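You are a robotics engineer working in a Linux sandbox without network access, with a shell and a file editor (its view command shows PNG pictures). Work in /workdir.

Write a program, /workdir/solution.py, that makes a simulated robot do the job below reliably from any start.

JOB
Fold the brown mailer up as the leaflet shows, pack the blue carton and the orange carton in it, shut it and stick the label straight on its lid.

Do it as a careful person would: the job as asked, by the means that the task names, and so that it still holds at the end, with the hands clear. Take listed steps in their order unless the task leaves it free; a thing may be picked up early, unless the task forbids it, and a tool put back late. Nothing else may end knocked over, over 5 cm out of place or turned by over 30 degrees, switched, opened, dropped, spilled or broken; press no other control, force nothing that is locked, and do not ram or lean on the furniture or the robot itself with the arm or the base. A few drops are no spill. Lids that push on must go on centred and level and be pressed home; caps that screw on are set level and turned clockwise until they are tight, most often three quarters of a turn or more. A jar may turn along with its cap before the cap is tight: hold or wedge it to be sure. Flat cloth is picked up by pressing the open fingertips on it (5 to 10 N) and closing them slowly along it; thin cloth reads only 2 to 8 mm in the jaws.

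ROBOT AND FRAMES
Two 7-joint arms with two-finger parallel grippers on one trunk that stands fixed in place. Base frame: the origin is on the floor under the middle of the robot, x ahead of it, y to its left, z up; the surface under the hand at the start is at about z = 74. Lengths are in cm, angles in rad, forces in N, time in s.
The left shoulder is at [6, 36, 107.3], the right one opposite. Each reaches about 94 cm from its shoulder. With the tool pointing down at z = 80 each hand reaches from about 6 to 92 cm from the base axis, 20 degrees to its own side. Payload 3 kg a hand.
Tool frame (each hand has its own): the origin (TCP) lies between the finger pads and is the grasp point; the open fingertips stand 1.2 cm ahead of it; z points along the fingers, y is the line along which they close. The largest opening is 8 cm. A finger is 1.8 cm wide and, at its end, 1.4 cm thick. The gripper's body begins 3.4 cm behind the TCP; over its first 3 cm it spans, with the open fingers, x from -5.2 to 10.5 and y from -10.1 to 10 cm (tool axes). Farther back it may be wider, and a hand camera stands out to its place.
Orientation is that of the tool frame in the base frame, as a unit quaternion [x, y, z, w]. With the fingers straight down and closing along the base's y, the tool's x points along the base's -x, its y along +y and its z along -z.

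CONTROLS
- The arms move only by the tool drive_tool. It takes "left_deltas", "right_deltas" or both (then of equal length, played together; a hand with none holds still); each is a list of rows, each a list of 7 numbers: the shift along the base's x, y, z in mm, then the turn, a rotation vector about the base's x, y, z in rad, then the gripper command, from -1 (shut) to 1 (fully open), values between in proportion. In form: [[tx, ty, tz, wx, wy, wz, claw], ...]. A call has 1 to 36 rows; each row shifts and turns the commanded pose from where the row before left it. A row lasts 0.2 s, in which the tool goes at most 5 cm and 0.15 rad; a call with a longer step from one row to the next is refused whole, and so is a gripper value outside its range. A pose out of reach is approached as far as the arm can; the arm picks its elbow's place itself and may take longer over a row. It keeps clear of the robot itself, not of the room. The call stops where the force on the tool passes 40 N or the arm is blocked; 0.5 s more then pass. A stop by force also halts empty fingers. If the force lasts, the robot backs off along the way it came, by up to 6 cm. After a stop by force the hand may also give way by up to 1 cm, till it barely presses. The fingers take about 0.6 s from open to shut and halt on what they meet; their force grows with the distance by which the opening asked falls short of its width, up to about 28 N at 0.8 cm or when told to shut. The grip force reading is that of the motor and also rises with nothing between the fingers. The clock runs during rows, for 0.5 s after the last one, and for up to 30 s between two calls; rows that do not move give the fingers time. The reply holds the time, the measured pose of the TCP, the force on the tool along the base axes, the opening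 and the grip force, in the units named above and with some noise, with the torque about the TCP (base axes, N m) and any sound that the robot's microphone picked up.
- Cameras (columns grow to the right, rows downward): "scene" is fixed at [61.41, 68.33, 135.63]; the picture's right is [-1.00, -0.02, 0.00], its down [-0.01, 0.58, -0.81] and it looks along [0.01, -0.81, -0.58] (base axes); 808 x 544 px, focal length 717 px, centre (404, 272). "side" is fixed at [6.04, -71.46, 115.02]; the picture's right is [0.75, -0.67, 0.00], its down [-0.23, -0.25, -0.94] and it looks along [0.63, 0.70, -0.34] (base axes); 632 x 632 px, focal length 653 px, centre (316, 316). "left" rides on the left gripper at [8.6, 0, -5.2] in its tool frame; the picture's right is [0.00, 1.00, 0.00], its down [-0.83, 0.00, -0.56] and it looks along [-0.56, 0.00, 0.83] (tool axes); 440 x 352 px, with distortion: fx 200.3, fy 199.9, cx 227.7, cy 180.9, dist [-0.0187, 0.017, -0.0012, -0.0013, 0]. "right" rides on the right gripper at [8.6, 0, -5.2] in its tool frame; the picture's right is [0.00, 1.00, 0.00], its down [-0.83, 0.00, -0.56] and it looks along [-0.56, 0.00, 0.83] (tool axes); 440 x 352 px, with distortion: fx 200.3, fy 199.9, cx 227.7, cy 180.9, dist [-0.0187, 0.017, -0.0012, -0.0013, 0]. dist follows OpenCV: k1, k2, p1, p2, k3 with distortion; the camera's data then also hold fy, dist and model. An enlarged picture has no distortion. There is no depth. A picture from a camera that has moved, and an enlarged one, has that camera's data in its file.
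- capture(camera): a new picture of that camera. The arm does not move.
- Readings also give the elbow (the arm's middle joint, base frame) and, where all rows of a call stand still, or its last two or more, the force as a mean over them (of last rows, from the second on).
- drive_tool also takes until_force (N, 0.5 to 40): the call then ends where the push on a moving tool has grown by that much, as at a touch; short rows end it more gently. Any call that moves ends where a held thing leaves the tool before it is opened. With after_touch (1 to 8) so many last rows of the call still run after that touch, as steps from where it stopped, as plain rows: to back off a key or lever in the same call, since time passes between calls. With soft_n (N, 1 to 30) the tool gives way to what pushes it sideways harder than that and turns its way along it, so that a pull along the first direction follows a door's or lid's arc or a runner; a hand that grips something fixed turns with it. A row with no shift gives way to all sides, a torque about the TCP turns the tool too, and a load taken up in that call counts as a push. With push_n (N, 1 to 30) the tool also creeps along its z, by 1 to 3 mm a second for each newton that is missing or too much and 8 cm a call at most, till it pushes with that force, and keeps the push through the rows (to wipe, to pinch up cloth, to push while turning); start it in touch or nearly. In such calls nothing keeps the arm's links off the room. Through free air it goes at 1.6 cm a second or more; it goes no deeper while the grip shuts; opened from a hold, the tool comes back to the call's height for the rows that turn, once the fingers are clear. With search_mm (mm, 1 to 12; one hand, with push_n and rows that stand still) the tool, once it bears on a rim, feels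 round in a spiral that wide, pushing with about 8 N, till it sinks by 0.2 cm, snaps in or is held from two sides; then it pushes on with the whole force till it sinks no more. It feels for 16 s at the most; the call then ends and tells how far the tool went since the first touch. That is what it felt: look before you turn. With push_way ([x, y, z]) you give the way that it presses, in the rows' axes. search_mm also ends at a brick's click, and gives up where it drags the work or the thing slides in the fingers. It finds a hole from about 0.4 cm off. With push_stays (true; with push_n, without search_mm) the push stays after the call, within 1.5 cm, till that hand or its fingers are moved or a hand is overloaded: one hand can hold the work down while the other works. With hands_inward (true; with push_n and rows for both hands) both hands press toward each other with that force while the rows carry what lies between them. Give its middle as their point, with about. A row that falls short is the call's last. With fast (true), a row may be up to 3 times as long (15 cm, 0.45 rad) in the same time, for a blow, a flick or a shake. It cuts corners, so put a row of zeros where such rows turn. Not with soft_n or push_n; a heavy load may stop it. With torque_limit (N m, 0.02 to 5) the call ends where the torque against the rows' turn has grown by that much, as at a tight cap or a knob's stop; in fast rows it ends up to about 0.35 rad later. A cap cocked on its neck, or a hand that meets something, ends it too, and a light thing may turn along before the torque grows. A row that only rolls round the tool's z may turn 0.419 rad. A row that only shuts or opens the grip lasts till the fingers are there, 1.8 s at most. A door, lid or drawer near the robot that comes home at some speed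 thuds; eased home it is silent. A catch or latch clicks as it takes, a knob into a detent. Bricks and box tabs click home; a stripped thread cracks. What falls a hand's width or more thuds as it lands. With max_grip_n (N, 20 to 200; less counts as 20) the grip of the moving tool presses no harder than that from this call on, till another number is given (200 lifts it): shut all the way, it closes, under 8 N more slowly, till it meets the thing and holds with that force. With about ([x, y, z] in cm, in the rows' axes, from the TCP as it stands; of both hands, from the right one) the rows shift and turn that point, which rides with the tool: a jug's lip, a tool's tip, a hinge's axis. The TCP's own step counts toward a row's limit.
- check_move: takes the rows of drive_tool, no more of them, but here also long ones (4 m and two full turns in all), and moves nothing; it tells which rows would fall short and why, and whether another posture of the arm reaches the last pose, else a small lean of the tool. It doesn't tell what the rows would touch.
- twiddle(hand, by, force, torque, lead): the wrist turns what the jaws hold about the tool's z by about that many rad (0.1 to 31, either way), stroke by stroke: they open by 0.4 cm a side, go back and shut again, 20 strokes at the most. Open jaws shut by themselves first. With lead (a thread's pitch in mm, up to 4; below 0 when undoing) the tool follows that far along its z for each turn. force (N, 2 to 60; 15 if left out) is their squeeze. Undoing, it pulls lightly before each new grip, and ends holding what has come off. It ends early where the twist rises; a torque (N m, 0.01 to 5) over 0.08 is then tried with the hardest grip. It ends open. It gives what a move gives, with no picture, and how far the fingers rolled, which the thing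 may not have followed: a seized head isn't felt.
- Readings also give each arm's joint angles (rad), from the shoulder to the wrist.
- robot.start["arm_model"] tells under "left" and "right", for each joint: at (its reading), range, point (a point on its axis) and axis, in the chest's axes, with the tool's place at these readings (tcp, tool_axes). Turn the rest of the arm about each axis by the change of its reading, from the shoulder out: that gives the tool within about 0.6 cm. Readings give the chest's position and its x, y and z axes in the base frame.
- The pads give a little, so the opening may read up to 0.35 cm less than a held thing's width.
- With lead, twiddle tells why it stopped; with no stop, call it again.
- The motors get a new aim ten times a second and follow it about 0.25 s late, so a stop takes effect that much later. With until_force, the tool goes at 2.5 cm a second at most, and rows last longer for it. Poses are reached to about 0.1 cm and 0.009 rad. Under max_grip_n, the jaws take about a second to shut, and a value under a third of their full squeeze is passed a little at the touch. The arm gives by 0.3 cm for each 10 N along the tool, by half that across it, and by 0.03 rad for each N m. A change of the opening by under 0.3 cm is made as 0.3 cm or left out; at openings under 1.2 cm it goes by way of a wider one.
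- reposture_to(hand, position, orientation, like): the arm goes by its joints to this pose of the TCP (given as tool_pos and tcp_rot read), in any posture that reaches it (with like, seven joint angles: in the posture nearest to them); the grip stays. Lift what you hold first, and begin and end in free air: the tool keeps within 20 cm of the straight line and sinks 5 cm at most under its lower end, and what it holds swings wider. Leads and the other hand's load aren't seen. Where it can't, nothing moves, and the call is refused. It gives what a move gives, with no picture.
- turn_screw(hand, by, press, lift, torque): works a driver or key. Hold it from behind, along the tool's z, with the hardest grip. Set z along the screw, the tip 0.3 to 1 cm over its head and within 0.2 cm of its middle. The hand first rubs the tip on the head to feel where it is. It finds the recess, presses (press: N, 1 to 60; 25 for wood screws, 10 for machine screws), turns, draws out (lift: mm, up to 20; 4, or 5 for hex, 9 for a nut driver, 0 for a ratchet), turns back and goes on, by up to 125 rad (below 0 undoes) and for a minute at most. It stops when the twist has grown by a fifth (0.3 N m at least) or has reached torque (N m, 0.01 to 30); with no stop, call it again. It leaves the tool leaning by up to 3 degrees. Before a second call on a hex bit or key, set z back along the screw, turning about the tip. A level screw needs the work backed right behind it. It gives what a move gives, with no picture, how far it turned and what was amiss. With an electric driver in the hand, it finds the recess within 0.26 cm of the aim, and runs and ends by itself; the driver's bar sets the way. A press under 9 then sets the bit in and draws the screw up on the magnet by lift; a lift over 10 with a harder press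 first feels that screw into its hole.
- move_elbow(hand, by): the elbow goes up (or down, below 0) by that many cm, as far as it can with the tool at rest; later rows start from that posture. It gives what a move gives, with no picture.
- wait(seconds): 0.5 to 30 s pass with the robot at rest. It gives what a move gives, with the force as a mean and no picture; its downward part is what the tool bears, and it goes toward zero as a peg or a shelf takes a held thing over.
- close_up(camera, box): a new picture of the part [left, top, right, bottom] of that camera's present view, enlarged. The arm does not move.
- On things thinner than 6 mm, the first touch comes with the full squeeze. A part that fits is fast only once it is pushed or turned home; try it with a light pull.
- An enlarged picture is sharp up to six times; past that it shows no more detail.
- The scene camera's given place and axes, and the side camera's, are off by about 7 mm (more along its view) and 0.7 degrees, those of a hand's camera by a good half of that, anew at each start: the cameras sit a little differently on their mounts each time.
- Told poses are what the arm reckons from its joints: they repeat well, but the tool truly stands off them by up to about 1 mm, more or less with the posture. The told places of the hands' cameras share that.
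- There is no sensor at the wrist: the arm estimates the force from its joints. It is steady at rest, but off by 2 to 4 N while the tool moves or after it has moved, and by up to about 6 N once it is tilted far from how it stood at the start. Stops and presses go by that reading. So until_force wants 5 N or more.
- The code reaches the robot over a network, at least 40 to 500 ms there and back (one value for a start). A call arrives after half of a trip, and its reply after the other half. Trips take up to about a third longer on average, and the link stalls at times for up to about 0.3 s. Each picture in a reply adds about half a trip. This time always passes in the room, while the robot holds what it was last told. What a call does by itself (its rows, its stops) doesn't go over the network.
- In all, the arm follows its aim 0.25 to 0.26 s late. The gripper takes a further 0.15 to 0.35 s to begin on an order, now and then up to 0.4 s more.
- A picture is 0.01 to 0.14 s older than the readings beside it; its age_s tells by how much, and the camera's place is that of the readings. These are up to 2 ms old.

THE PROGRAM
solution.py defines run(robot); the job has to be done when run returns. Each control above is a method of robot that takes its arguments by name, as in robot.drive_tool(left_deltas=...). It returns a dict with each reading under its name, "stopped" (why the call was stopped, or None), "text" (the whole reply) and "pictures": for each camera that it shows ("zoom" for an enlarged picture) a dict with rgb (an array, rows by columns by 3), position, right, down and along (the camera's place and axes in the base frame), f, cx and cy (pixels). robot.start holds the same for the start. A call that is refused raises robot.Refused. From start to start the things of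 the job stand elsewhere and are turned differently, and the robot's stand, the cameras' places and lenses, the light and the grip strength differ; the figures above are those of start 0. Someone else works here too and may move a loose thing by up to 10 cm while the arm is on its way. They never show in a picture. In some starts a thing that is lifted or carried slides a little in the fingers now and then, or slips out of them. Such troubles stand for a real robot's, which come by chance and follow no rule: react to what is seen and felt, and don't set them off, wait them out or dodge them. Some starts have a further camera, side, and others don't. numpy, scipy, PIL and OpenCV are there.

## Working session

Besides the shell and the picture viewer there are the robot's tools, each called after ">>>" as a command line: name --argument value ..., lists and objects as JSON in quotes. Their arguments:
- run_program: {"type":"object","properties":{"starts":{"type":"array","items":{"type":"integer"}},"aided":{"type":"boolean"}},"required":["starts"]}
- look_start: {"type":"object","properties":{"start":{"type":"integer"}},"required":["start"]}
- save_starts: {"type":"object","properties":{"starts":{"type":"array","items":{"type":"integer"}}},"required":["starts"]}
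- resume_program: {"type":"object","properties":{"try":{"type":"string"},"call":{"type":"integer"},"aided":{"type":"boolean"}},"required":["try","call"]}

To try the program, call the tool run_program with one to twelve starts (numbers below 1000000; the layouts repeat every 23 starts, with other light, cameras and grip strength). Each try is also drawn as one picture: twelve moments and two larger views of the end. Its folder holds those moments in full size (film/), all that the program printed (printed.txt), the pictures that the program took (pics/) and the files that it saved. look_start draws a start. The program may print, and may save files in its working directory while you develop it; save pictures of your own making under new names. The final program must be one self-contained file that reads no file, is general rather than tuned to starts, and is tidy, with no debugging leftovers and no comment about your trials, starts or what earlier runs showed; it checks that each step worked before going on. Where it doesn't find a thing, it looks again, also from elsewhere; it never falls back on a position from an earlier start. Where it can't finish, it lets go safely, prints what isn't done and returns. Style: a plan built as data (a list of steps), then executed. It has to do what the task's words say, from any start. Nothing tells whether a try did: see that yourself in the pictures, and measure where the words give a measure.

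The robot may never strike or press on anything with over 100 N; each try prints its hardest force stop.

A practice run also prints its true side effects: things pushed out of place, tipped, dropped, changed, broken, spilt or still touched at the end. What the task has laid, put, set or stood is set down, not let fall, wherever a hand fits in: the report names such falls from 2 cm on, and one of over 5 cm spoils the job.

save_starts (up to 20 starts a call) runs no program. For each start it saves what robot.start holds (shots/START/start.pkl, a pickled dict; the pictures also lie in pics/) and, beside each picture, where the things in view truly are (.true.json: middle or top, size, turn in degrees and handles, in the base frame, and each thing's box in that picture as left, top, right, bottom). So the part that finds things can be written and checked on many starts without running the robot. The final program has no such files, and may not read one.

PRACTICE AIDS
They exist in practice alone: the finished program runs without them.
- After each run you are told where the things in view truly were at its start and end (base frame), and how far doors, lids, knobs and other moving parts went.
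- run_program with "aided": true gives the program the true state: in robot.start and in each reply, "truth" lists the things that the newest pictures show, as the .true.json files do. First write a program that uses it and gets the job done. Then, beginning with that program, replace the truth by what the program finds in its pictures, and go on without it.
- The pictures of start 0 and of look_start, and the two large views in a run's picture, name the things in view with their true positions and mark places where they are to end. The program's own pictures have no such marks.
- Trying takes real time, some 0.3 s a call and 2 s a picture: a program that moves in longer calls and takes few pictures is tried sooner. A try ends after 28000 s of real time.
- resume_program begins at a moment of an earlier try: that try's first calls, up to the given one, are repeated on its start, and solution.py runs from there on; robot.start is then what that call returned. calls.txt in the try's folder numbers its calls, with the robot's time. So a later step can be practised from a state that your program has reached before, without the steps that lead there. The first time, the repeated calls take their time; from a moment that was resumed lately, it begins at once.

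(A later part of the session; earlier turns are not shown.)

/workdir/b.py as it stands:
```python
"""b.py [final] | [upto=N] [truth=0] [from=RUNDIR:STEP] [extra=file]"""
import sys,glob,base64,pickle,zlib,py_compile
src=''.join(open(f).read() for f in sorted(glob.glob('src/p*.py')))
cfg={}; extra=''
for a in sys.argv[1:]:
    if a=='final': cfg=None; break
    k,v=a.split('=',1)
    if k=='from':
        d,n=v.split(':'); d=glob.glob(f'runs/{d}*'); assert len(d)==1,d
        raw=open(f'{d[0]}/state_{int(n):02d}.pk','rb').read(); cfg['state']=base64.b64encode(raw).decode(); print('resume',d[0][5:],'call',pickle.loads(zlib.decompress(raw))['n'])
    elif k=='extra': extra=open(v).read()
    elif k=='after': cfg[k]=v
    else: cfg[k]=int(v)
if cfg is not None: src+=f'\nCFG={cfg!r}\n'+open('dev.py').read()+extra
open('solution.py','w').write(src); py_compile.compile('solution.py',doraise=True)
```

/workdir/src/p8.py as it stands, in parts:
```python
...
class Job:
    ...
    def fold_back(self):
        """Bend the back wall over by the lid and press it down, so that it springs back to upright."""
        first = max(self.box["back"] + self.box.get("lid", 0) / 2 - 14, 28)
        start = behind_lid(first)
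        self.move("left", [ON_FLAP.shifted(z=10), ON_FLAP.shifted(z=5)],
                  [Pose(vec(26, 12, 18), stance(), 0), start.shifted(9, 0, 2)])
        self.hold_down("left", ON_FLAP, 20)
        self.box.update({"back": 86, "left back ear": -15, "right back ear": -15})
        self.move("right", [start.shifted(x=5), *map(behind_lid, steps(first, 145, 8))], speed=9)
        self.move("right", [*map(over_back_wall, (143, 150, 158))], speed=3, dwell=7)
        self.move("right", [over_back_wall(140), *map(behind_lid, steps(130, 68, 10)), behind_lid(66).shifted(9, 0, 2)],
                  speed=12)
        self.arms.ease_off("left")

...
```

>>> run_program --starts '[203,199]' --aided true

```text
start 203: the program ran to its end; ended at 329 s after 171 calls; force stops 0; side effects: none; picture: runs/081_start203/film.png
truly, at the start (base frame, cm): brown mailer middle [58.0, -18.9, 74.1], turned -23.0 degrees; blue carton middle [52.2, -37.7, 75.1], turned 80.0 degrees; brown mailer inside top [58.2, -18.5, 74.3], turned -23.0 degrees; orange carton middle [76.6, -37.8, 75.1], turned 46.0 degrees; label middle [49.9, 9.8, 81.5], turned -65.0 degrees; brown mailer lid middle [64.2, -4.2, 74.1], turned to -0.0 degrees (shut 90.0, open 0.0); brown mailer left lid wing middle [55.4, -0.4, 74.1], turned to 0.0 degrees (shut 90.0, open 0.0); brown mailer tuck flap middle [67.1, 2.7, 74.1], turned to -0.0 degrees (shut 90.0, open 0.0); label feeder middle [54.0, 11.8, 77.7], turned -65.0 degrees; brown mailer back wall middle [61.2, -11.5, 74.1], turned to -0.0 degrees (shut 90.0, open 0.0); brown mailer left back ear middle [51.1, -7.4, 74.1], turned to 0.0 degrees (shut 90.0, open 0.0); brown mailer right lid wing middle [73.1, -7.8, 74.1],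 turned to 0.0 degrees (shut 90.0, open 0.0); brown mailer right back ear middle [71.1, -15.8, 74.1], turned to 0.0 degrees (shut 90.0, open 0.0); brown mailer left outer wall middle [47.4, -14.5, 74.1], turned to -0.0 degrees (shut 90.0, open 0.0); brown mailer left wall top middle [44.7, -13.3, 74.1], turned to 0.0 degrees (shut 90.0, open 0.0); brown mailer left inner wall middle [42.0, -12.2, 74.1], turned to 0.0 degrees (shut 90.0, open 0.0)
truly, at the end (base frame, cm): brown mailer middle [57.6, -24.1, 74.2], turned -89.0 degrees; blue carton middle [71.6, -47.6, 75.1], turned 90.0 degrees; brown mailer inside top [58.0, -24.1, 74.3], turned -89.0 degrees; orange carton middle [82.0, -47.3, 75.1], turned 89.0 degrees; label middle [49.9, 9.8, 81.5], turned -65.0 degrees; brown mailer right lid wing middle [65.1, -33.6, 84.6], turned to 9.4 degrees (shut 90.0, open 0.0); brown mailer left lid wing middle [65.2, -14.4, 84.5], turned to 0.3 degrees (shut 90.0, open 0.0); brown mailer right inner wall middle [57.8, -41.5, 74.1], turned to 0.5 degrees (shut 90.0, open 0.0); brown mailer left inner wall middle [57.4, -6.7, 74.2], turned to 0.3 degrees (shut 90.0, open 0.0); label feeder middle [54.0, 11.8, 77.7], turned -65.0 degrees; brown mailer right wall top middle [57.8, -38.6, 74.2], turned to -0.5 degrees (shut 90.0, open 0.0); brown mailer right back ear middle [61.4, -32.7, 77.1], turned to 85.8 degrees (shut 90.0, open 0.0); brown mailer left wall top middle [57.5, -9.6, 74.2], turned to -0.3 degrees (shut 90.0, open 0.0); brown mailer left back ear middle [61.2, -15.4, 77.1], turned to 86.5 degrees (shut 90.0, open 0.0); brown mailer right outer wall middle [57.7, -35.6, 74.2], turned to 0.0 degrees (shut 90.0, open 0.0); brown mailer left outer wall middle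 [57.5, -12.6, 74.2], turned to 0.0 degrees (shut 90.0, open 0.0)
truly, parts that move: brown mailer lid turns from 90 (shut) to 0 (open) degrees: -0 at the start, -0 to 11 on the way, 0.7 at the end; brown mailer left lid wing turns from 90 (shut) to 0 (open) degrees: 0 at the start, 0 to 0.5 on the way, 0.3 at the end; brown mailer tuck flap turns from 90 (shut) to 0 (open) degrees: -0 at the start, -0 to -0 on the way, -0 at the end; brown mailer back wall turns from 90 (shut) to 0 (open) degrees: -0 at the start, -0 to 148.1 on the way, 77 at the end; brown mailer left back ear turns from 90 (shut) to 0 (open) degrees: 0 at the start, -27.8 to 148.5 on the way, 86.5 at the end; brown mailer right lid wing turns from 90 (shut) to 0 (open) degrees: 0 at the start, 0 to 25.2 on the way, 9.4 at the end; brown mailer right back ear turns from 90 (shut) to 0 (open) degrees: 0 at the start, -27.8 to 147.1 on the way, 85.8 at the end; brown mailer left outer wall turns from 90 (shut) to 0 (open) degrees: -0 at the start, -0 to 3.6 on the way, 0 at the end
END

start 199: the program ran to its end; ended at 337 s after 160 calls; force stops 0; side effects: none; picture: runs/081_start199/film.png
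truly, at the start (base frame, cm): brown mailer middle [61.4, 11.5, 74.1], turned -163.0 degrees; blue carton middle [48.6, -24.5, 75.1], turned 69.0 degrees; brown mailer inside top [61.5, 11.1, 74.3], turned -163.0 degrees; orange carton middle [60.5, -28.7, 75.1], turned 91.0 degrees; label middle [51.9, 32.8, 81.5], turned -68.0 degrees; label feeder middle [56.1, 34.5, 77.7], turned -68.0 degrees; brown mailer front wall middle [59.0, 19.1, 74.1], turned to 0.0 degrees (shut 90.0, open 0.0); brown mailer right front ear middle [48.7, 15.8, 74.1], turned to -0.0 degrees (shut 90.0, open 0.0); brown mailer left front ear middle [69.4, 22.3, 74.1], turned to -0.0 degrees (shut 90.0, open 0.0); brown mailer right outer wall middle [50.5, 8.0, 74.1], turned to -0.0 degrees (shut 90.0, open 0.0); brown mailer right lid wing middle [57.0, -6.7, 74.1], turned to 0.0 degrees (shut 90.0, open 0.0); brown mailer left outer wall middle [72.4, 14.9, 74.1], turned to -0.0 degrees (shut 90.0, open 0.0); brown mailer right wall top middle [47.6, 7.1, 74.1], turned to 0.0 degrees (shut 90.0, open 0.0); brown mailer left wall top middle [75.3, 15.8, 74.1], turned to 0.0 degrees (shut 90.0, open 0.0); brown mailer tuck flap middle [68.4, -10.9, 74.1], turned to -0.0 degrees (shut 90.0, open 0.0); brown mailer right inner wall middle [44.8, 6.3, 74.1], turned to 0.0 degrees (shut 90.0, open 0.0)
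truly, at the end (base frame, cm): brown mailer middle [57.2, -6.0, 74.2], turned -90.0 degrees; blue carton middle [48.6, -31.0, 75.1], turned 90.0 degrees; brown mailer inside top [57.6, -6.0, 74.3], turned -90.0 degrees; orange carton middle [64.7, -38.0, 75.1], turned 90.0 degrees; label middle [51.9, 32.8, 81.5], turned -68.0 degrees; brown mailer left lid wing middle [64.7, 3.6, 84.6], turned to -0.3 degrees (shut 90.0, open 0.0); brown mailer right lid wing middle [64.5, -15.6, 84.6], turned to 7.2 degrees (shut 90.0, open 0.0); brown mailer left inner wall middle [57.2, 11.4, 74.2], turned to 0.4 degrees (shut 90.0, open 0.0); brown mailer right inner wall middle [57.2, -23.4, 74.1], turned to 0.3 degrees (shut 90.0, open 0.0); brown mailer left wall top middle [57.2, 8.5, 74.2], turned to -0.4 degrees (shut 90.0, open 0.0); brown mailer left back ear middle [60.8, 2.6, 77.1], turned to 87.1 degrees (shut 90.0, open 0.0); brown mailer right wall top middle [57.2, -20.5, 74.2], turned to -0.4 degrees (shut 90.0, open 0.0); brown mailer right back ear middle [60.8, -14.7, 77.1], turned to 83.1 degrees (shut 90.0, open 0.0); brown mailer left outer wall middle [57.2, 5.5, 74.2], turned to 0.0 degrees (shut 90.0, open 0.0); brown mailer tuck flap middle [66.2, -6.0, 91.9], turned to -0.0 degrees (shut 90.0, open 0.0); brown mailer right outer wall middle [57.2, -17.5, 74.2], turned to 0.0 degrees (shut 90.0, open 0.0)
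truly, parts that move: brown mailer front wall turns from 90 (shut) to 0 (open) degrees: 0 at the start, 0 to 148 on the way, 84.7 at the end; brown mailer right front ear turns from 90 (shut) to 0 (open) degrees: -0 at the start, -32.3 to 144.5 on the way, 84.2 at the end; brown mailer left front ear turns from 90 (shut) to 0 (open) degrees: -0 at the start, -32.3 to 151.3 on the way, 88.3 at the end; brown mailer right outer wall turns from 90 (shut) to 0 (open) degrees: -0 at the start, -0 to 1.1 on the way, 0 at the end; brown mailer right lid wing turns from 90 (shut) to 0 (open) degrees: 0 at the start, 0 to 24.6 on the way, 7.2 at the end; brown mailer left outer wall turns from 90 (shut) to 0 (open) degrees: -0 at the start, -0.1 to 3.5 on the way, 0 at the end; brown mailer right wall top turns from 90 (shut) to 0 (open) degrees: 0 at the start, -0.4 to 0.4 on the way, -0.4 at the end; brown mailer left wall top turns from 90 (shut) to 0 (open) degrees: 0 at the start, -0.6 to 1.6 on the way, -0.4 at the end
END
```

```bash
cd /workdir; python3 lg.py 081 s | cut -c1-170 | grep -v "^== [012]"; for s in 203 199; do sed -n '/== 6/,/== 7/p' runs/081_start$s/log.txt | grep -E "fold_back" | cut -c1-150; done
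```

```text
##### 081_start199
SURVEY box [-0.03 -0.05  0.37] [-0.13  0.01  0.26] [ 0.24 -0.2   0.73] label [ 0.1  0.2 -4. ]
  site {'x': 45.95, 'y': -6, 'z': 74.0, 'yaw': -90} bench 57
LOOK 15s err [-0.02 -0.08  0.36]
LOOK 38s err [-0.04 -0.07  0.33]
LOOK 61s err [-0.01 -0.07  0.34]
== 3 slide the mailer to the table's edge (call 47)
LOOK 86s err [-0.09 -0.09 -0.04]
== 4 fold the front wall up (call 60)
LOOK 126s err [-0.1  -0.11 -0.3 ] fw=86 Lfe=-14 Rfe=-14
== 5 raise the back wall (call 77)
LOOK 173s err [-0.09 -0.15 -0.23] bw=39 Rw=10
== 6 fold the back wall up (call 96)
LOOK 218s err [-0.13 -0.    0.19] bw=89 Lbe=-16(+12) Rbe=-16
== 7 draw the mailer to the bench (call 110)
LOOK 239s err [ 0.06 -0.15  0.07]
== 8 fold the right ears in (call 123)
LOOK 285s err [-0.01 -0.17  0.53] Rfe=84 Rbe=83(-4)
== 9 fold the left ears in (call 141)
LOOK 333s err [ 0.04 -0.07  0.07] Lfe=88 Lbe=87(-9)
END 333.3
PRINT END
##### 081_start203
SURVEY box [-0.01  0.02  0.34] [0.02 0.   0.04] [-0.13 -0.12  0.34] label [ 0.1  0.2 -1. ]
  site {'x': 45.95, 'y': -24, 'z': 74.0, 'yaw': -90} bench 57
LOOK 13s err [-0.    0.04  0.33]
LOOK 37s err [0.   0.05 0.32]
LOOK 58s err [-0.02  0.04  0.31]
== 3 slide the mailer to the table's edge (call 49)
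LOOK 81s err [-0.08  0.04  0.25]
LOOK 99s err [-0.03 -0.    0.02]
== 4 fold the front wall up (call 75)
LOOK 131s err [-0.03  0.05 -0.22] fw=86 Lfe=-14 Rfe=-14
== 5 raise the back wall (call 90)
LOOK 176s err [-0.11  0.06 -0.14] bw=39 Rw=10
== 6 fold the back wall up (call 109)
LOOK 217s err [-0.15  0.01 -0.49] bw=87 Lbe=-12(+4) Rbe=-12
== 7 draw the mailer to the bench (call 123)
LOOK 236s err [-0.05  0.14 -0.36]
== 8 fold the right ears in (call 135)
LOOK 280s err [-0.01  0.14 -0.16] Rfe=87(-6) Rbe=86(-8)
== 9 fold the left ears in (call 153)
LOOK 326s err [-0.02  0.08 -0.37] Lfe=86(-7) Lbe=86(-8) Rbe=86(-8)
END 325.5
PRINT END
110 184s fold_back:1436 L[1,-2,2]w8.0 R[0,-2,0]w0.0 
115 195s fold_back:1440 L[-3,1,20]w8.0 R[-1,-1,8]w0.0 bw=139 l=11 Lbe=-4 Li=1 Rbe=-4 M=(45.9,-23.7,0.1,-89)
116 203s fold_back:1441 L[-3,1,20]w8.0 R[8,-7,5]w0.0 bw=148 l=2 Lbe=-28 Lt=-1 Rbe=-28 M=(45.6,-23.7,0.1,-90)
117 205s fold_back:1441 L[-3,1,20]w8.0 R[8,-7,5]w0.0 M=(45.6,-23.7,0.1,-91)
118 210s fold_back:1442 L[-3,2,20]w8.0 R[0,0,-1]w0.0 bw=87 Lbe=-12 Lt=0 Rbe=-12 M=(45.6,-23.7,0.2,-90)
119 212s fold_back:1444 L[1,0,0]w8.0 Li=0
97 182s fold_back:1436 L[2,0,1]w8.0 R[1,2,1]w0.0 
102 194s fold_back:1440 L[-2,2,21]w8.0 R[0,0,9]w0.0 bw=139 l=11 Lbe=-4 Lt=-1 Li=1 Rbe=-4 M=(45.7,-5.6,0.1,-92)
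103 202s fold_back:1441 L[-2,1,20]w8.0 R[7,-2,9]w0.0 bw=150 l=3 Lbe=-34 Rbe=-34 Ro=1 M=(45.6,-5.6,0.1,-93)
104 204s fold_back:1441 L[-2,2,20]w8.0 R[7,-2,8]w0.0 bw=151 Lbe=-38 Rbe=-38
105 210s fold_back:1442 L[-2,2,20]w8.0 R[2,3,1]w0.0 bw=89 Lbe=-16 Rbe=-16 M=(45.6,-5.6,0.2,-93)
106 211s fold_back:1444 L[1,1,0]w8.0 Lt=0 Li=0
```

```bash
cd /workdir && sed -i 's/over_back_wall, (143, 150, 158)/over_back_wall, (143, 151, 160)/' src/p8.py && python3 b.py scene=0
```

```text
(no output)
```

>>> run_program --starts '[219,220,221,222,223,224,225,226,227,228,229,230]' --aided true

```text
start 219: the program ran to its end; ended at 690 s after 330 calls; force stops 0; side effects: none; picture: runs/082_start219/film.png
truly, at the start (base frame, cm): brown mailer middle [63.2, -8.9, 74.1], turned -123.0 degrees; blue carton middle [63.8, -46.4, 75.1], turned 111.0 degrees; brown mailer inside top [63.6, -9.1, 74.3], turned -123.0 degrees; orange carton middle [82.2, -33.6, 75.1], turned -30.0 degrees; label middle [72.2, 15.6, 81.5], turned -84.0 degrees; brown mailer right inner wall middle [53.8, -23.6, 74.1], turned to 0.0 degrees (shut 90.0, open 0.0); brown mailer right wall top middle [55.4, -21.1, 74.1], turned to 0.0 degrees (shut 90.0, open 0.0); brown mailer right back ear middle [64.0, -22.3, 74.1], turned to 0.0 degrees (shut 90.0, open 0.0); brown mailer right outer wall middle [57.0, -18.6, 74.1], turned to -0.0 degrees (shut 90.0, open 0.0); brown mailer right lid wing middle [71.5, -25.7, 74.1], turned to 0.0 degrees (shut 90.0, open 0.0); brown mailer right front ear middle [50.7, -13.7, 74.1], turned to -0.0 degrees (shut 90.0, open 0.0); brown mailer left front ear middle [62.5, 4.5, 74.1], turned to -0.0 degrees (shut 90.0, open 0.0); brown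 mailer back wall middle [70.0, -13.3, 74.1], turned to -0.0 degrees (shut 90.0, open 0.0); brown mailer front wall middle [56.5, -4.6, 74.1], turned to 0.0 degrees (shut 90.0, open 0.0); brown mailer lid middle [76.6, -17.6, 74.1], turned to -0.0 degrees (shut 90.0, open 0.0); brown mailer left outer wall middle [69.5, 0.7, 74.1], turned to -0.0 degrees (shut 90.0, open 0.0)
truly, at the end (base frame, cm): brown mailer middle [57.4, -5.0, 74.1], turned -91.0 degrees; blue carton middle [57.8, -0.6, 75.4], turned 89.0 degrees; brown mailer inside top [57.8, -5.0, 74.3], turned -91.0 degrees; orange carton middle [57.7, -7.4, 75.4], turned 90.0 degrees; label middle [56.8, -8.1, 79.4], turned -92.0 degrees; label feeder middle [76.6, 16.1, 77.7], turned -84.0 degrees; brown mailer left wall top middle [57.5, 3.5, 79.5], turned to 90.1 degrees (shut 90.0, open 0.0); brown mailer right wall top middle [57.2, -13.5, 79.5], turned to 89.8 degrees (shut 90.0, open 0.0); brown mailer left back ear middle [60.5, 3.5, 76.6], turned to 89.5 degrees (shut 90.0, open 0.0); brown mailer left outer wall middle [57.5, 3.8, 76.8], turned to 89.5 degrees (shut 90.0, open 0.0); brown mailer right back ear middle [60.2, -13.6, 76.6], turned to 89.5 degrees (shut 90.0, open 0.0); brown mailer right outer wall middle [57.2, -13.9, 76.8], turned to 89.5 degrees (shut 90.0, open 0.0); brown mailer left lid wing middle [57.5, 2.7, 77.3], turned to 88.8 degrees (shut 90.0, open 0.0); brown mailer left inner wall middle [57.5, 3.1, 76.8], turned to 89.1 degrees (shut 90.0, open 0.0); brown mailer right lid wing middle [57.3, -12.7, 77.3], turned to 88.8 degrees (shut 90.0, open 0.0); brown mailer right inner wall middle [57.2, -13.1, 76.9], turned to 89.5 degrees (shut 90.0, open 0.0)
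truly, parts that move: brown mailer right inner wall turns from 90 (shut) to 0 (open) degrees: 0 at the start, 0 to 99.4 on the way, 89.5 at the end; brown mailer right wall top turns from 90 (shut) to 0 (open) degrees: 0 at the start, -0.3 to 98.4 on the way, 89.8 at the end; brown mailer right back ear turns from 90 (shut) to 0 (open) degrees: 0 at the start, -32.9 to 146.4 on the way, 89.5 at the end; brown mailer right outer wall turns from 90 (shut) to 0 (open) degrees: -0 at the start, -0.2 to 90.5 on the way, 89.5 at the end; brown mailer right lid wing turns from 90 (shut) to 0 (open) degrees: 0 at the start, -11.3 to 152.8 on the way, 88.8 at the end; brown mailer right front ear turns from 90 (shut) to 0 (open) degrees: -0 at the start, -30.4 to 146 on the way, 89.5 at the end; brown mailer left front ear turns from 90 (shut) to 0 (open) degrees: -0 at the start, -30.4 to 147.4 on the way, 89.5 at the end; brown mailer back wall turns from 90 (shut) to 0 (open) degrees: -0 at the start, -0 to 149.5 on the way, 91 at the end
END

start 220: the program ran to its end; ended at 760 s after 362 calls; force stops 0; side effects: none; picture: runs/082_start220/film.png
truly, at the start (base frame, cm): brown mailer middle [66.5, -10.1, 74.1], turned 118.0 degrees; blue carton middle [54.3, -37.9, 75.1], turned -154.0 degrees; brown mailer inside top [66.2, -10.3, 74.3], turned 118.0 degrees; orange carton middle [70.1, -41.9, 75.1], turned 57.0 degrees; label middle [71.5, 21.4, 81.5], turned -89.0 degrees; brown mailer right inner wall middle [58.2, 5.2, 74.1], turned to 0.0 degrees (shut 90.0, open 0.0); brown mailer right back ear middle [54.4, -4.3, 74.1], turned to 0.0 degrees (shut 90.0, open 0.0); brown mailer right wall top middle [59.6, 2.7, 74.1],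 turned to 0.0 degrees (shut 90.0, open 0.0); brown mailer right outer wall middle [61.0, 0.0, 74.1], turned to -0.0 degrees (shut 90.0, open 0.0); brown mailer right lid wing middle [47.8, -9.3, 74.1], turned to 0.0 degrees (shut 90.0, open 0.0); brown mailer left lid wing middle [57.0, -26.2, 74.1], turned to 0.0 degrees (shut 90.0, open 0.0); brown mailer right front ear middle [68.3, 3.2, 74.1], turned to -0.0 degrees (shut 90.0, open 0.0); brown mailer back wall middle [59.4, -13.9, 74.1], turned to -0.0 degrees (shut 90.0, open 0.0); brown mailer lid middle [52.5, -17.7, 74.1], turned to -0.0 degrees (shut 90.0, open 0.0); brown mailer left back ear middle [64.7, -23.4, 74.1], turned to 0.0 degrees (shut 90.0, open 0.0); brown mailer tuck flap middle [45.9, -21.3, 74.1], turned to -0.0 degrees (shut 90.0, open 0.0)
truly, at the end (base frame, cm): brown mailer middle [56.6, -4.9, 74.1], turned -90.0 degrees; blue carton middle [56.8, -0.8, 75.4], turned 90.0 degrees; brown mailer inside top [57.0, -4.9, 74.3], turned -90.0 degrees; orange carton middle [56.9, -7.4, 75.4], turned 90.0 degrees; label middle [56.1, -8.0, 79.4], turned -89.0 degrees; label feeder middle [76.0, 21.5, 77.7], turned -89.0 degrees; brown mailer left wall top middle [56.6, 3.6, 79.5], turned to 87.7 degrees (shut 90.0, open 0.0); brown mailer right wall top middle [56.7, -13.4, 79.5], turned to 89.2 degrees (shut 90.0, open 0.0); brown mailer left back ear middle [59.6, 3.6, 76.6], turned to 89.5 degrees (shut 90.0, open 0.0); brown mailer left outer wall middle [56.6, 4.0, 76.8], turned to 89.5 degrees (shut 90.0, open 0.0); brown mailer right back ear middle [59.7, -13.4, 76.6], turned to 89.5 degrees (shut 90.0, open 0.0); brown mailer right outer wall middle [56.7, -13.7, 76.8], turned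 to 89.5 degrees (shut 90.0, open 0.0); brown mailer left lid wing middle [56.6, 2.9, 77.3], turned to 88.8 degrees (shut 90.0, open 0.0); brown mailer left inner wall middle [56.6, 3.3, 76.9], turned to 91.5 degrees (shut 90.0, open 0.0); brown mailer right lid wing middle [56.7, -12.6, 77.3], turned to 88.8 degrees (shut 90.0, open 0.0); brown mailer right inner wall middle [56.7, -13.0, 76.9], turned to 90.0 degrees (shut 90.0, open 0.0)
truly, parts that move: brown mailer right inner wall turns from 90 (shut) to 0 (open) degrees: 0 at the start, -0.3 to 98.9 on the way, 90 at the end; brown mailer right back ear turns from 90 (shut) to 0 (open) degrees: 0 at the start, -29.6 to 142.9 on the way, 89.5 at the end; brown mailer right wall top turns from 90 (shut) to 0 (open) degrees: 0 at the start, -0.4 to 98.3 on the way, 89.2 at the end; brown mailer right outer wall turns from 90 (shut) to 0 (open) degrees: -0 at the start, -0.5 to 89.6 on the way, 89.5 at the end; brown mailer right lid wing turns from 90 (shut) to 0 (open) degrees: 0 at the start, -10.3 to 151.6 on the way, 88.8 at the end; brown mailer left lid wing turns from 90 (shut) to 0 (open) degrees: 0 at the start, -0.2 to 151.8 on the way, 88.8 at the end; brown mailer right front ear turns from 90 (shut) to 0 (open) degrees: -0 at the start, -31.2 to 146.4 on the way, 89.5 at the end; brown mailer back wall turns from 90 (shut) to 0 (open) degrees: -0 at the start, -0.4 to 148.7 on the way, 91 at the end
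END

start 221: the program ran to its end; ended at 839 s after 385 calls; force stops 0; side effects: none; picture: runs/082_start221/film.png
truly, at the start (base frame, cm): brown mailer middle [66.9, 2.6, 74.1], turned 152.0 degrees; blue carton middle [72.2, -27.0, 75.1], turned -17.0 degrees; brown mailer inside top [66.7, 2.2, 74.3], turned 152.0 degrees; orange carton middle [56.8, -29.2, 75.1], turned -69.0 degrees; label middle [68.5, 27.0, 81.5], turned -58.0 degrees; brown mailer right front ear middle [61.0, 14.7, 74.1], turned to -0.0 degrees (shut 90.0, open 0.0); label feeder middle [72.3, 29.5, 77.7], turned -58.0 degrees; brown mailer right inner wall middle [51.5, 10.8, 74.1], turned to 0.0 degrees (shut 90.0, open 0.0); brown mailer right wall top middle [54.1, 9.4, 74.1], turned to 0.0 degrees (shut 90.0, open 0.0); brown mailer right outer wall middle [56.7, 8.0, 74.1], turned to -0.0 degrees (shut 90.0, open 0.0); brown mailer front wall middle [70.6, 9.7, 74.1], turned to 0.0 degrees (shut 90.0, open 0.0); brown mailer right back ear middle [53.6, 0.7, 74.1], turned to 0.0 degrees (shut 90.0, open 0.0); brown mailer tuck flap middle [55.8, -18.1, 74.1], turned to -0.0 degrees (shut 90.0, open 0.0); brown mailer left lid wing middle [67.8, -16.1, 74.1], turned to 0.0 degrees (shut 90.0, open 0.0); brown mailer lid middle [59.4, -11.5, 74.1], turned to -0.0 degrees (shut 90.0, open 0.0); brown mailer back wall middle [63.1, -4.5, 74.1], turned to -0.0 degrees (shut 90.0, open 0.0)
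truly, at the end (base frame, cm): brown mailer middle [56.9, -5.1, 74.1], turned -90.0 degrees; blue carton middle [57.5, -0.8, 75.4], turned -91.0 degrees; brown mailer inside top [57.3, -5.1, 74.3], turned -90.0 degrees; orange carton middle [57.3, -7.6, 75.4], turned -91.0 degrees; label middle [57.1, -8.0, 79.4], turned -90.0 degrees; label feeder middle [72.3, 29.5, 77.7], turned -58.0 degrees; brown mailer left wall top middle [57.0, 3.4, 79.5], turned to 88.9 degrees (shut 90.0, open 0.0); brown mailer right wall top middle [56.9, -13.6, 79.5], turned to 89.9 degrees (shut 90.0, open 0.0); brown mailer left back ear middle [60.0, 3.4, 76.6], turned to 89.5 degrees (shut 90.0, open 0.0); brown mailer left outer wall middle [57.0, 3.7, 76.8], turned to 89.5 degrees (shut 90.0, open 0.0); brown mailer right back ear middle [59.9, -13.6, 76.6], turned to 89.5 degrees (shut 90.0, open 0.0); brown mailer right outer wall middle [56.9, -14.0, 76.8], turned to 89.5 degrees (shut 90.0, open 0.0); brown mailer left lid wing middle [57.0, 2.6, 77.3], turned to 88.8 degrees (shut 90.0, open 0.0); brown mailer left inner wall middle [57.0, 3.0, 76.9], turned to 90.3 degrees (shut 90.0, open 0.0); brown mailer right lid wing middle [56.9, -12.9, 77.3], turned to 88.8 degrees (shut 90.0, open 0.0); brown mailer right inner wall middle [56.9, -13.3, 76.9], turned to 89.3 degrees (shut 90.0, open 0.0)
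truly, parts that move: brown mailer right front ear turns from 90 (shut) to 0 (open) degrees: -0 at the start, -28.8 to 145.3 on the way, 89.5 at the end; brown mailer right inner wall turns from 90 (shut) to 0 (open) degrees: 0 at the start, -1.5 to 98.7 on the way, 89.3 at the end; brown mailer right wall top turns from 90 (shut) to 0 (open) degrees: 0 at the start, -1.4 to 99.3 on the way, 89.9 at the end; brown mailer right outer wall turns from 90 (shut) to 0 (open) degrees: -0 at the start, -1.5 to 90.4 on the way, 89.5 at the end; brown mailer front wall turns from 90 (shut) to 0 (open) degrees: 0 at the start, 0 to 147.1 on the way, 89.4 at the end; brown mailer right back ear turns from 90 (shut) to 0 (open) degrees: 0 at the start, -28.3 to 147.3 on the way, 89.5 at the end; brown mailer tuck flap turns from 90 (shut) to 0 (open) degrees: -0 at the start, -0 to 102.5 on the way, 88 at the end; brown mailer left lid wing turns from 90 (shut) to 0 (open) degrees: 0 at the start, -0.1 to 153.7 on the way, 88.8 at the end
END

start 222: the program ran to its end; ended at 457 s after 227 calls; force stops 3, the hardest at 48 N; side effects: none; picture: runs/082_start222/film.png
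truly, at the start (base frame, cm): brown mailer middle [61.4, 11.5, 74.1], turned -163.0 degrees; blue carton middle [48.6, -24.5, 75.1], turned 69.0 degrees; brown mailer inside top [61.5, 11.1, 74.3], turned -163.0 degrees; orange carton middle [60.5, -28.7, 75.1], turned 91.0 degrees; label middle [51.9, 32.8, 81.5], turned -68.0 degrees; label feeder middle [56.1, 34.5, 77.7], turned -68.0 degrees; brown mailer front wall middle [59.0, 19.1, 74.1], turned to 0.0 degrees (shut 90.0, open 0.0); brown mailer right front ear middle [48.7, 15.8, 74.1], turned to -0.0 degrees (shut 90.0, open 0.0); brown mailer left front ear middle [69.4, 22.3, 74.1], turned to -0.0 degrees (shut 90.0, open 0.0); brown mailer right outer wall middle [50.5, 8.0, 74.1], turned to -0.0 degrees (shut 90.0, open 0.0); brown mailer left outer wall middle [72.4, 14.9, 74.1], turned to -0.0 degrees (shut 90.0, open 0.0); brown mailer right wall top middle [47.6, 7.1, 74.1], turned to 0.0 degrees (shut 90.0, open 0.0); brown mailer left wall top middle [75.3, 15.8, 74.1], turned to 0.0 degrees (shut 90.0, open 0.0); brown mailer tuck flap middle [68.4, -10.9, 74.1], turned to -0.0 degrees (shut 90.0, open 0.0); brown mailer right inner wall middle [44.8, 6.3, 74.1], turned to 0.0 degrees (shut 90.0, open 0.0); brown mailer right lid wing middle [57.0, -6.7, 74.1], turned to 0.0 degrees (shut 90.0, open 0.0)
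truly, at the end (base frame, cm): brown mailer middle [57.3, -4.1, 74.1], turned -89.0 degrees; blue carton middle [48.5, -29.0, 75.1], turned 90.0 degrees; brown mailer inside top [57.7, -4.1, 74.3], turned -89.0 degrees; orange carton middle [64.6, -36.0, 75.1], turned 90.0 degrees; label middle [51.9, 32.8, 81.5], turned -68.0 degrees; brown mailer right lid wing middle [64.9, -13.5, 84.6], turned to 6.0 degrees (shut 90.0, open 0.0); brown mailer left lid wing middle [64.0, 5.6, 84.7], turned to 20.0 degrees (shut 90.0, open 0.0); brown mailer left inner wall middle [57.0, 6.9, 80.2], turned to 63.8 degrees (shut 90.0, open 0.0); brown mailer left wall top middle [57.0, 8.7, 78.2], turned to 29.3 degrees (shut 90.0, open 0.0); brown mailer right inner wall middle [57.7, -21.5, 74.4], turned to 1.2 degrees (shut 90.0, open 0.0); brown mailer right wall top middle [57.6, -18.6, 74.2], turned to 1.2 degrees (shut 90.0, open 0.0); label feeder middle [56.1, 34.5, 77.7], turned -68.0 degrees; brown mailer right back ear middle [61.1, -12.7, 77.1], turned to 85.6 degrees (shut 90.0, open 0.0); brown mailer left back ear middle [60.7, 4.6, 77.1], turned to 86.5 degrees (shut 90.0, open 0.0); brown mailer left outer wall middle [57.0, 6.7, 76.0], turned to 43.8 degrees (shut 90.0, open 0.0); brown mailer right outer wall middle [57.6, -15.6, 74.2], turned to 0.5 degrees (shut 90.0, open 0.0)
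truly, parts that move: brown mailer front wall turns from 90 (shut) to 0 (open) degrees: 0 at the start, 0 to 147.3 on the way, 86.5 at the end; brown mailer right front ear turns from 90 (shut) to 0 (open) degrees: -0 at the start, -29.8 to 145.5 on the way, 84.3 at the end; brown mailer left front ear turns from 90 (shut) to 0 (open) degrees: -0 at the start, -29.8 to 145.7 on the way, 84.5 at the end; brown mailer right outer wall turns from 90 (shut) to 0 (open) degrees: -0 at the start, -0 to 5 on the way, 0.5 at the end; brown mailer left outer wall turns from 90 (shut) to 0 (open) degrees: -0 at the start, -0 to 90.6 on the way, 43.8 at the end; brown mailer right wall top turns from 90 (shut) to 0 (open) degrees: 0 at the start, -0.5 to 1.2 on the way, 1.2 at the end; brown mailer left wall top turns from 90 (shut) to 0 (open) degrees: 0 at the start, -0.6 to 54.1 on the way, 29.3 at the end; brown mailer tuck flap turns from 90 (shut) to 0 (open) degrees: -0 at the start, -0 to -0 on the way, 0 at the end
GAVE UP fold and lock the left side every try has failed

start 223: the program ran to its end; ended at 781 s after 363 calls; force stops 0; side effects: none; picture: runs/082_start223/film.png
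truly, at the start (base frame, cm): brown mailer middle [60.3, -10.8, 74.1], turned 34.0 degrees; blue carton middle [71.2, -26.8, 75.1], turned -76.0 degrees; brown mailer inside top [60.1, -10.5, 74.3], turned 34.0 degrees; orange carton middle [52.9, -33.4, 75.1], turned -158.0 degrees; label middle [50.4, 23.8, 81.5], turned -70.0 degrees; label feeder middle [54.7, 25.4, 77.7], turned -70.0 degrees; brown mailer right lid wing middle [59.3, 7.8, 74.1], turned to 0.0 degrees (shut 90.0, open 0.0); brown mailer tuck flap middle [47.2, 8.6, 74.1], turned to -0.0 degrees (shut 90.0, open 0.0); brown mailer right back ear middle [64.8, 1.8, 74.1], turned to 0.0 degrees (shut 90.0, open 0.0); brown mailer lid middle [51.4, 2.4, 74.1], turned to -0.0 degrees (shut 90.0, open 0.0); brown mailer left front ear middle [55.8, -23.5, 74.1], turned to -0.0 degrees (shut 90.0, open 0.0); brown mailer back wall middle [55.8, -4.2, 74.1], turned to -0.0 degrees (shut 90.0, open 0.0); brown mailer left inner wall middle [45.9, -20.6, 74.1], turned to 0.0 degrees (shut 90.0, open 0.0); brown mailer right outer wall middle [69.8, -4.4, 74.1], turned to -0.0 degrees (shut 90.0, open 0.0); brown mailer left wall top middle [48.3, -19.0, 74.1], turned to 0.0 degrees (shut 90.0, open 0.0); brown mailer right wall top middle [72.3, -2.7, 74.1], turned to 0.0 degrees (shut 90.0, open 0.0)
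truly, at the end (base frame, cm): brown mailer middle [57.3, -5.0, 74.1], turned -92.0 degrees; blue carton middle [57.9, -0.7, 75.4], turned -94.0 degrees; brown mailer inside top [57.7, -5.0, 74.3], turned -92.0 degrees; orange carton middle [57.6, -7.7, 75.4], turned -91.0 degrees; label middle [57.1, -8.3, 79.4], turned -91.0 degrees; label feeder middle [54.7, 25.4, 77.7], turned -70.0 degrees; brown mailer left wall top middle [57.5, 3.5, 79.5], turned to 89.7 degrees (shut 90.0, open 0.0); brown mailer right wall top middle [57.0, -13.5, 79.5], turned to 89.6 degrees (shut 90.0, open 0.0); brown mailer left back ear middle [60.5, 3.4, 76.6], turned to 89.5 degrees (shut 90.0, open 0.0); brown mailer left outer wall middle [57.5, 3.8, 76.8], turned to 89.5 degrees (shut 90.0, open 0.0); brown mailer right back ear middle [60.0, -13.6, 76.6], turned to 89.5 degrees (shut 90.0, open 0.0); brown mailer left lid wing middle [57.6, 2.7, 77.3], turned to 88.8 degrees (shut 90.0, open 0.0); brown mailer left inner wall middle [57.5, 3.1, 76.9], turned to 89.5 degrees (shut 90.0, open 0.0); brown mailer right outer wall middle [57.0, -13.9, 76.8], turned to 89.5 degrees (shut 90.0, open 0.0); brown mailer right lid wing middle [57.1, -12.7, 77.3], turned to 88.8 degrees (shut 90.0, open 0.0); brown mailer right inner wall middle [57.0, -13.1, 76.9], turned to 89.6 degrees (shut 90.0, open 0.0)
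truly, parts that move: brown mailer right lid wing turns from 90 (shut) to 0 (open) degrees: 0 at the start, -10.6 to 151.7 on the way, 88.8 at the end; brown mailer tuck flap turns from 90 (shut) to 0 (open) degrees: -0 at the start, -0 to 102.4 on the way, 88 at the end; brown mailer right back ear turns from 90 (shut) to 0 (open) degrees: 0 at the start, -27.9 to 146.8 on the way, 89.5 at the end; brown mailer lid turns from 90 (shut) to 0 (open) degrees: -0 at the start, -20.1 to 91.5 on the way, 91.5 at the end; brown mailer left front ear turns from 90 (shut) to 0 (open) degrees: -0 at the start, -56.2 to 147.4 on the way, 89.5 at the end; brown mailer back wall turns from 90 (shut) to 0 (open) degrees: -0 at the start, -0 to 148.3 on the way, 91 at the end; brown mailer left inner wall turns from 90 (shut) to 0 (open) degrees: 0 at the start, 0 to 99.3 on the way, 89.5 at the end; brown mailer right outer wall turns from 90 (shut) to 0 (open) degrees: -0 at the start, -0.2 to 90.4 on the way, 89.5 at the end
END

start 224: the program ran to its end; ended at 885 s after 351 calls; force stops 0; side effects: none; picture: runs/082_start224/film.png
truly, at the start (base frame, cm): brown mailer middle [66.9, 11.1, 74.1], turned -148.0 degrees; blue carton middle [59.0, -31.4, 75.1], turned -41.0 degrees; brown mailer inside top [67.2, 10.8, 74.3], turned -148.0 degrees; orange carton middle [59.4, -13.3, 75.1], turned 109.0 degrees; label middle [76.4, 32.0, 81.5], turned -88.0 degrees; brown mailer front wall middle [62.7, 17.9, 74.1], turned to 0.0 degrees (shut 90.0, open 0.0); brown mailer right lid wing middle [67.2, -7.6, 74.1], turned to 0.0 degrees (shut 90.0, open 0.0); brown mailer right back ear middle [61.9, -1.3, 74.1], turned to 0.0 degrees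 (shut 90.0, open 0.0); brown mailer left front ear middle [72.0, 23.5, 74.1], turned to -0.0 degrees (shut 90.0, open 0.0); brown mailer right inner wall middle [52.1, 1.9, 74.1], turned to 0.0 degrees (shut 90.0, open 0.0); brown mailer right front ear middle [53.6, 12.1, 74.1], turned to -0.0 degrees (shut 90.0, open 0.0); brown mailer right wall top middle [54.6, 3.5, 74.1], turned to 0.0 degrees (shut 90.0, open 0.0); brown mailer right outer wall middle [57.2, 5.1, 74.1], turned to -0.0 degrees (shut 90.0, open 0.0); brown mailer left outer wall middle [76.7, 17.2, 74.1], turned to -0.0 degrees (shut 90.0, open 0.0); label feeder middle [81.0, 32.2, 77.7], turned -88.0 degrees; brown mailer left wall top middle [79.3, 18.7, 74.1], turned to 0.0 degrees (shut 90.0, open 0.0)
truly, at the end (base frame, cm): brown mailer middle [58.2, 5.9, 74.1], turned -91.0 degrees; blue carton middle [58.7, 9.8, 75.4], turned -91.0 degrees; brown mailer inside top [58.6, 5.9, 74.3], turned -91.0 degrees; orange carton middle [58.7, 3.2, 75.4], turned 89.0 degrees; label middle [58.0, 2.7, 79.4], turned -91.0 degrees; brown mailer left wall top middle [58.4, 14.4, 79.5], turned to 89.4 degrees (shut 90.0, open 0.0); brown mailer right wall top middle [58.1, -2.6, 79.5], turned to 89.4 degrees (shut 90.0, open 0.0); brown mailer left outer wall middle [58.4, 14.7, 76.8], turned to 89.5 degrees (shut 90.0, open 0.0); brown mailer left back ear middle [61.4, 14.3, 76.6], turned to 89.5 degrees (shut 90.0, open 0.0); brown mailer right back ear middle [61.1, -2.7, 76.6], turned to 89.5 degrees (shut 90.0, open 0.0); brown mailer right outer wall middle [58.1, -3.0, 76.8], turned to 89.5 degrees (shut 90.0, open 0.0); brown mailer left lid wing middle [58.4, 13.6, 77.3], turned to 88.8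 degrees (shut 90.0, open 0.0); brown mailer left inner wall middle [58.4, 14.0, 76.9], turned to 89.8 degrees (shut 90.0, open 0.0); brown mailer right lid wing middle [58.1, -1.9, 77.3], turned to 88.8 degrees (shut 90.0, open 0.0); brown mailer right inner wall middle [58.1, -2.3, 76.9], turned to 89.8 degrees (shut 90.0, open 0.0); brown mailer left front ear middle [55.3, 14.4, 76.7], turned to 89.5 degrees (shut 90.0, open 0.0)
truly, parts that move: brown mailer front wall turns from 90 (shut) to 0 (open) degrees: 0 at the start, -0.2 to 147.4 on the way, 89.4 at the end; brown mailer right lid wing turns from 90 (shut) to 0 (open) degrees: 0 at the start, -10.7 to 151 on the way, 88.8 at the end; brown mailer right back ear turns from 90 (shut) to 0 (open) degrees: 0 at the start, -27.8 to 144.7 on the way, 89.5 at the end; brown mailer left front ear turns from 90 (shut) to 0 (open) degrees: -0 at the start, -30 to 148.7 on the way, 89.5 at the end; brown mailer right inner wall turns from 90 (shut) to 0 (open) degrees: 0 at the start, 0 to 98.8 on the way, 89.8 at the end; brown mailer right front ear turns from 90 (shut) to 0 (open) degrees: -0 at the start, -30 to 143 on the way, 89.5 at the end; brown mailer right wall top turns from 90 (shut) to 0 (open) degrees: 0 at the start, -0.4 to 98.5 on the way, 89.4 at the end; brown mailer right outer wall turns from 90 (shut) to 0 (open) degrees: -0 at the start, -0.8 to 89.9 on the way, 89.5 at the end
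END

start 225: the program ran to its end; ended at 561 s after 241 calls; force stops 1, the hardest at 47 N; side effects: none; picture: runs/082_start225/film.png
truly, at the start (base frame, cm): brown mailer middle [67.5, 5.0, 74.1], turned 158.0 degrees; blue carton middle [67.7, -26.9, 75.1], turned -151.0 degrees; brown mailer inside top [67.4, 4.6, 74.3], turned 158.0 degrees; orange carton middle [82.9, -19.1, 75.1], turned -167.0 degrees; label middle [87.8, 42.0, 81.5], turned -114.0 degrees; brown mailer right front ear middle [60.5, 16.4, 74.1], turned to -0.0 degrees (shut 90.0, open 0.0); brown mailer tuck flap middle [58.7, -16.8, 74.1], turned to -0.0 degrees (shut 90.0, open 0.0); brown mailer right lid wing middle [52.6, -6.3, 74.1], turned to 0.0 degrees (shut 90.0, open 0.0); brown mailer lid middle [61.5, -9.8, 74.1], turned to -0.0 degrees (shut 90.0, open 0.0); brown mailer right wall top middle [54.1, 10.4, 74.1], turned to -0.0 degrees (shut 90.0, open 0.0); brown mailer right outer wall middle [56.9, 9.3, 74.1], turned to -0.0 degrees (shut 90.0, open 0.0); brown mailer right inner wall middle [51.4, 11.5, 74.1], turned to -0.0 degrees (shut 90.0, open 0.0); brown mailer front wall middle [70.6, 12.4, 74.1], turned to 0.0 degrees (shut 90.0, open 0.0); brown mailer right back ear middle [54.5, 1.7, 74.1], turned to 0.0 degrees (shut 90.0, open 0.0); brown mailer back wall middle [64.5, -2.5, 74.1], turned to -0.0 degrees (shut 90.0, open 0.0); brown mailer left lid wing middle [70.4, -13.5, 74.1], turned to 0.0 degrees (shut 90.0, open 0.0)
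truly, at the end (base frame, cm): brown mailer middle [59.8, 7.4, 74.1], turned -94.0 degrees; blue carton middle [67.7, -26.9, 75.1], turned -151.0 degrees; brown mailer inside top [60.2, 7.4, 74.3], turned -94.0 degrees; orange carton middle [80.1, -24.0, 75.1], turned 93.0 degrees; label middle [87.8, 42.0, 81.5], turned -114.0 degrees; brown mailer right lid wing middle [65.8, -1.7, 84.2], turned to 57.8 degrees (shut 90.0, open 0.0); brown mailer left lid wing middle [68.5, 16.5, 84.2], turned to -0.6 degrees (shut 90.0, open 0.0); brown mailer left inner wall middle [60.5, 18.3, 80.4], turned to 59.8 degrees (shut 90.0, open 0.0); brown mailer left wall top middle [60.6, 20.0, 78.3], turned to 29.1 degrees (shut 90.0, open 0.0); brown mailer right inner wall middle [58.7, -10.0, 74.4], turned to 1.2 degrees (shut 90.0, open 0.0); brown mailer left outer wall middle [60.5, 18.1, 76.1], turned to 45.4 degrees (shut 90.0, open 0.0); brown mailer right wall top middle [58.9, -7.0, 74.2], turned to 1.2 degrees (shut 90.0, open 0.0); brown mailer right back ear middle [63.8, -1.6, 77.5], turned to 83.7 degrees (shut 90.0, open 0.0); brown mailer left back ear middle [64.9, 15.9, 77.5], turned to 82.8 degrees (shut 90.0, open 0.0); brown mailer left front ear middle [57.2, 16.2, 76.8], turned to 88.0 degrees (shut 90.0, open 0.0); brown mailer right outer wall middle [59.1, -4.1, 74.2], turned to 0.9 degrees (shut 90.0, open 0.0)
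truly, parts that move: brown mailer right front ear turns from 90 (shut) to 0 (open) degrees: -0 at the start, -35.6 to 145.7 on the way, 85 at the end; brown mailer tuck flap turns from 90 (shut) to 0 (open) degrees: -0 at the start, -0 to -0 on the way, 0 at the end; brown mailer right lid wing turns from 90 (shut) to 0 (open) degrees: 0 at the start, 0 to 118.7 on the way, 57.8 at the end; brown mailer lid turns from 90 (shut) to 0 (open) degrees: -0 at the start, -0 to 31.4 on the way, 26.3 at the end; brown mailer right wall top turns from 90 (shut) to 0 (open) degrees: -0 at the start, -0.4 to 2.1 on the way, 1.2 at the end; brown mailer right outer wall turns from 90 (shut) to 0 (open) degrees: -0 at the start, -1 to 4.8 on the way, 0.9 at the end; brown mailer right inner wall turns from 90 (shut) to 0 (open) degrees: -0 at the start, -0.3 to 1.7 on the way, 1.2 at the end; brown mailer front wall turns from 90 (shut) to 0 (open) degrees: 0 at the start, -0.4 to 148.8 on the way, 87 at the end
GAVE UP fold and lock the left side every try has failed

start 226: the program ran to its end; ended at 640 s after 303 calls; force stops 2, the hardest at 40 N; side effects: none; picture: runs/082_start226/film.png
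truly, at the start (base frame, cm): brown mailer middle [58.1, -18.9, 74.1], turned -23.0 degrees; blue carton middle [52.2, -37.7, 75.1], turned 80.0 degrees; brown mailer inside top [58.2, -18.5, 74.3], turned -23.0 degrees; orange carton middle [76.6, -37.8, 75.1], turned 46.0 degrees; label middle [49.9, 9.9, 81.5], turned -65.0 degrees; label feeder middle [54.0, 11.8, 77.7], turned -65.0 degrees; brown mailer left lid wing middle [55.4, -0.4, 74.1], turned to 0.0 degrees (shut 90.0, open 0.0); brown mailer left back ear middle [51.1, -7.4, 74.1], turned to 0.0 degrees (shut 90.0, open 0.0); brown mailer left front ear middle [45.0, -22.0, 74.1], turned to -0.0 degrees (shut 90.0, open 0.0); brown mailer front wall middle [55.0, -26.3, 74.1], turned to 0.0 degrees (shut 90.0, open 0.0); brown mailer left inner wall middle [42.0, -12.2, 74.1], turned to 0.0 degrees (shut 90.0, open 0.0); brown mailer left wall top middle [44.7, -13.3, 74.1], turned to 0.0 degrees (shut 90.0, open 0.0); brown mailer left outer wall middle [47.4, -14.4, 74.1], turned to -0.0 degrees (shut 90.0, open 0.0); brown mailer lid middle [64.2, -4.2, 74.1], turned to -0.0 degrees (shut 90.0, open 0.0); brown mailer back wall middle [61.2, -11.4, 74.1], turned to -0.0 degrees (shut 90.0, open 0.0); brown mailer tuck flap middle [67.1, 2.8, 74.1], turned to -0.0 degrees (shut 90.0, open 0.0)
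truly, at the end (base frame, cm): brown mailer middle [57.6, -24.2, 74.1], turned -89.0 degrees; blue carton middle [71.0, -47.0, 75.1], turned 90.0 degrees; brown mailer inside top [58.0, -24.2, 74.3], turned -89.0 degrees; orange carton middle [81.5, -46.9, 75.1], turned 90.0 degrees; label middle [49.9, 9.9, 81.5], turned -65.0 degrees; brown mailer left lid wing middle [64.0, -14.6, 84.7], turned to 1.1 degrees (shut 90.0, open 0.0); brown mailer right lid wing middle [64.3, -33.8, 84.7], turned to -1.6 degrees (shut 90.0, open 0.0); brown mailer right inner wall middle [57.8, -41.2, 75.7], turned to 30.0 degrees (shut 90.0, open 0.0); brown mailer left wall top middle [57.5, -15.7, 79.5], turned to 88.9 degrees (shut 90.0, open 0.0); label feeder middle [54.0, 11.8, 77.7], turned -65.0 degrees; brown mailer right wall top middle [57.7, -38.7, 74.2], turned to 4.6 degrees (shut 90.0, open 0.0); brown mailer left back ear middle [60.6, -15.7, 76.7], turned to 89.4 degrees (shut 90.0, open 0.0); brown mailer right back ear middle [60.8, -32.8, 76.7], turned to 88.2 degrees (shut 90.0, open 0.0); brown mailer left outer wall middle [57.5, -15.4, 76.8], turned to 89.4 degrees (shut 90.0, open 0.0); brown mailer left inner wall middle [57.5, -16.1, 76.9], turned to 90.3 degrees (shut 90.0, open 0.0); brown mailer tuck flap middle [65.6, -24.2, 92.0], turned to -0.0 degrees (shut 90.0, open 0.0)
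truly, parts that move: brown mailer left lid wing turns from 90 (shut) to 0 (open) degrees: 0 at the start, -0.7 to 8.8 on the way, 1.1 at the end; brown mailer left back ear turns from 90 (shut) to 0 (open) degrees: 0 at the start, -43.9 to 152 on the way, 89.4 at the end; brown mailer left front ear turns from 90 (shut) to 0 (open) degrees: -0 at the start, -38.4 to 146.5 on the way, 89.4 at the end; brown mailer front wall turns from 90 (shut) to 0 (open) degrees: 0 at the start, -0.1 to 149.5 on the way, 88.4 at the end; brown mailer left inner wall turns from 90 (shut) to 0 (open) degrees: 0 at the start, 0 to 99.6 on the way, 90.3 at the end; brown mailer left wall top turns from 90 (shut) to 0 (open) degrees: 0 at the start, -0.6 to 98.2 on the way, 88.9 at the end; brown mailer left outer wall turns from 90 (shut) to 0 (open) degrees: -0 at the start, -0 to 90.3 on the way, 89.4 at the end; brown mailer lid turns from 90 (shut) to 0 (open) degrees: -0 at the start, -22.2 to 10.7 on the way, -9.5 at the end
GAVE UP fold and lock the right side every try has failed

start 227: the program ran to its end; ended at 906 s after 395 calls; force stops 0; side effects: none; picture: runs/082_start227/film.png
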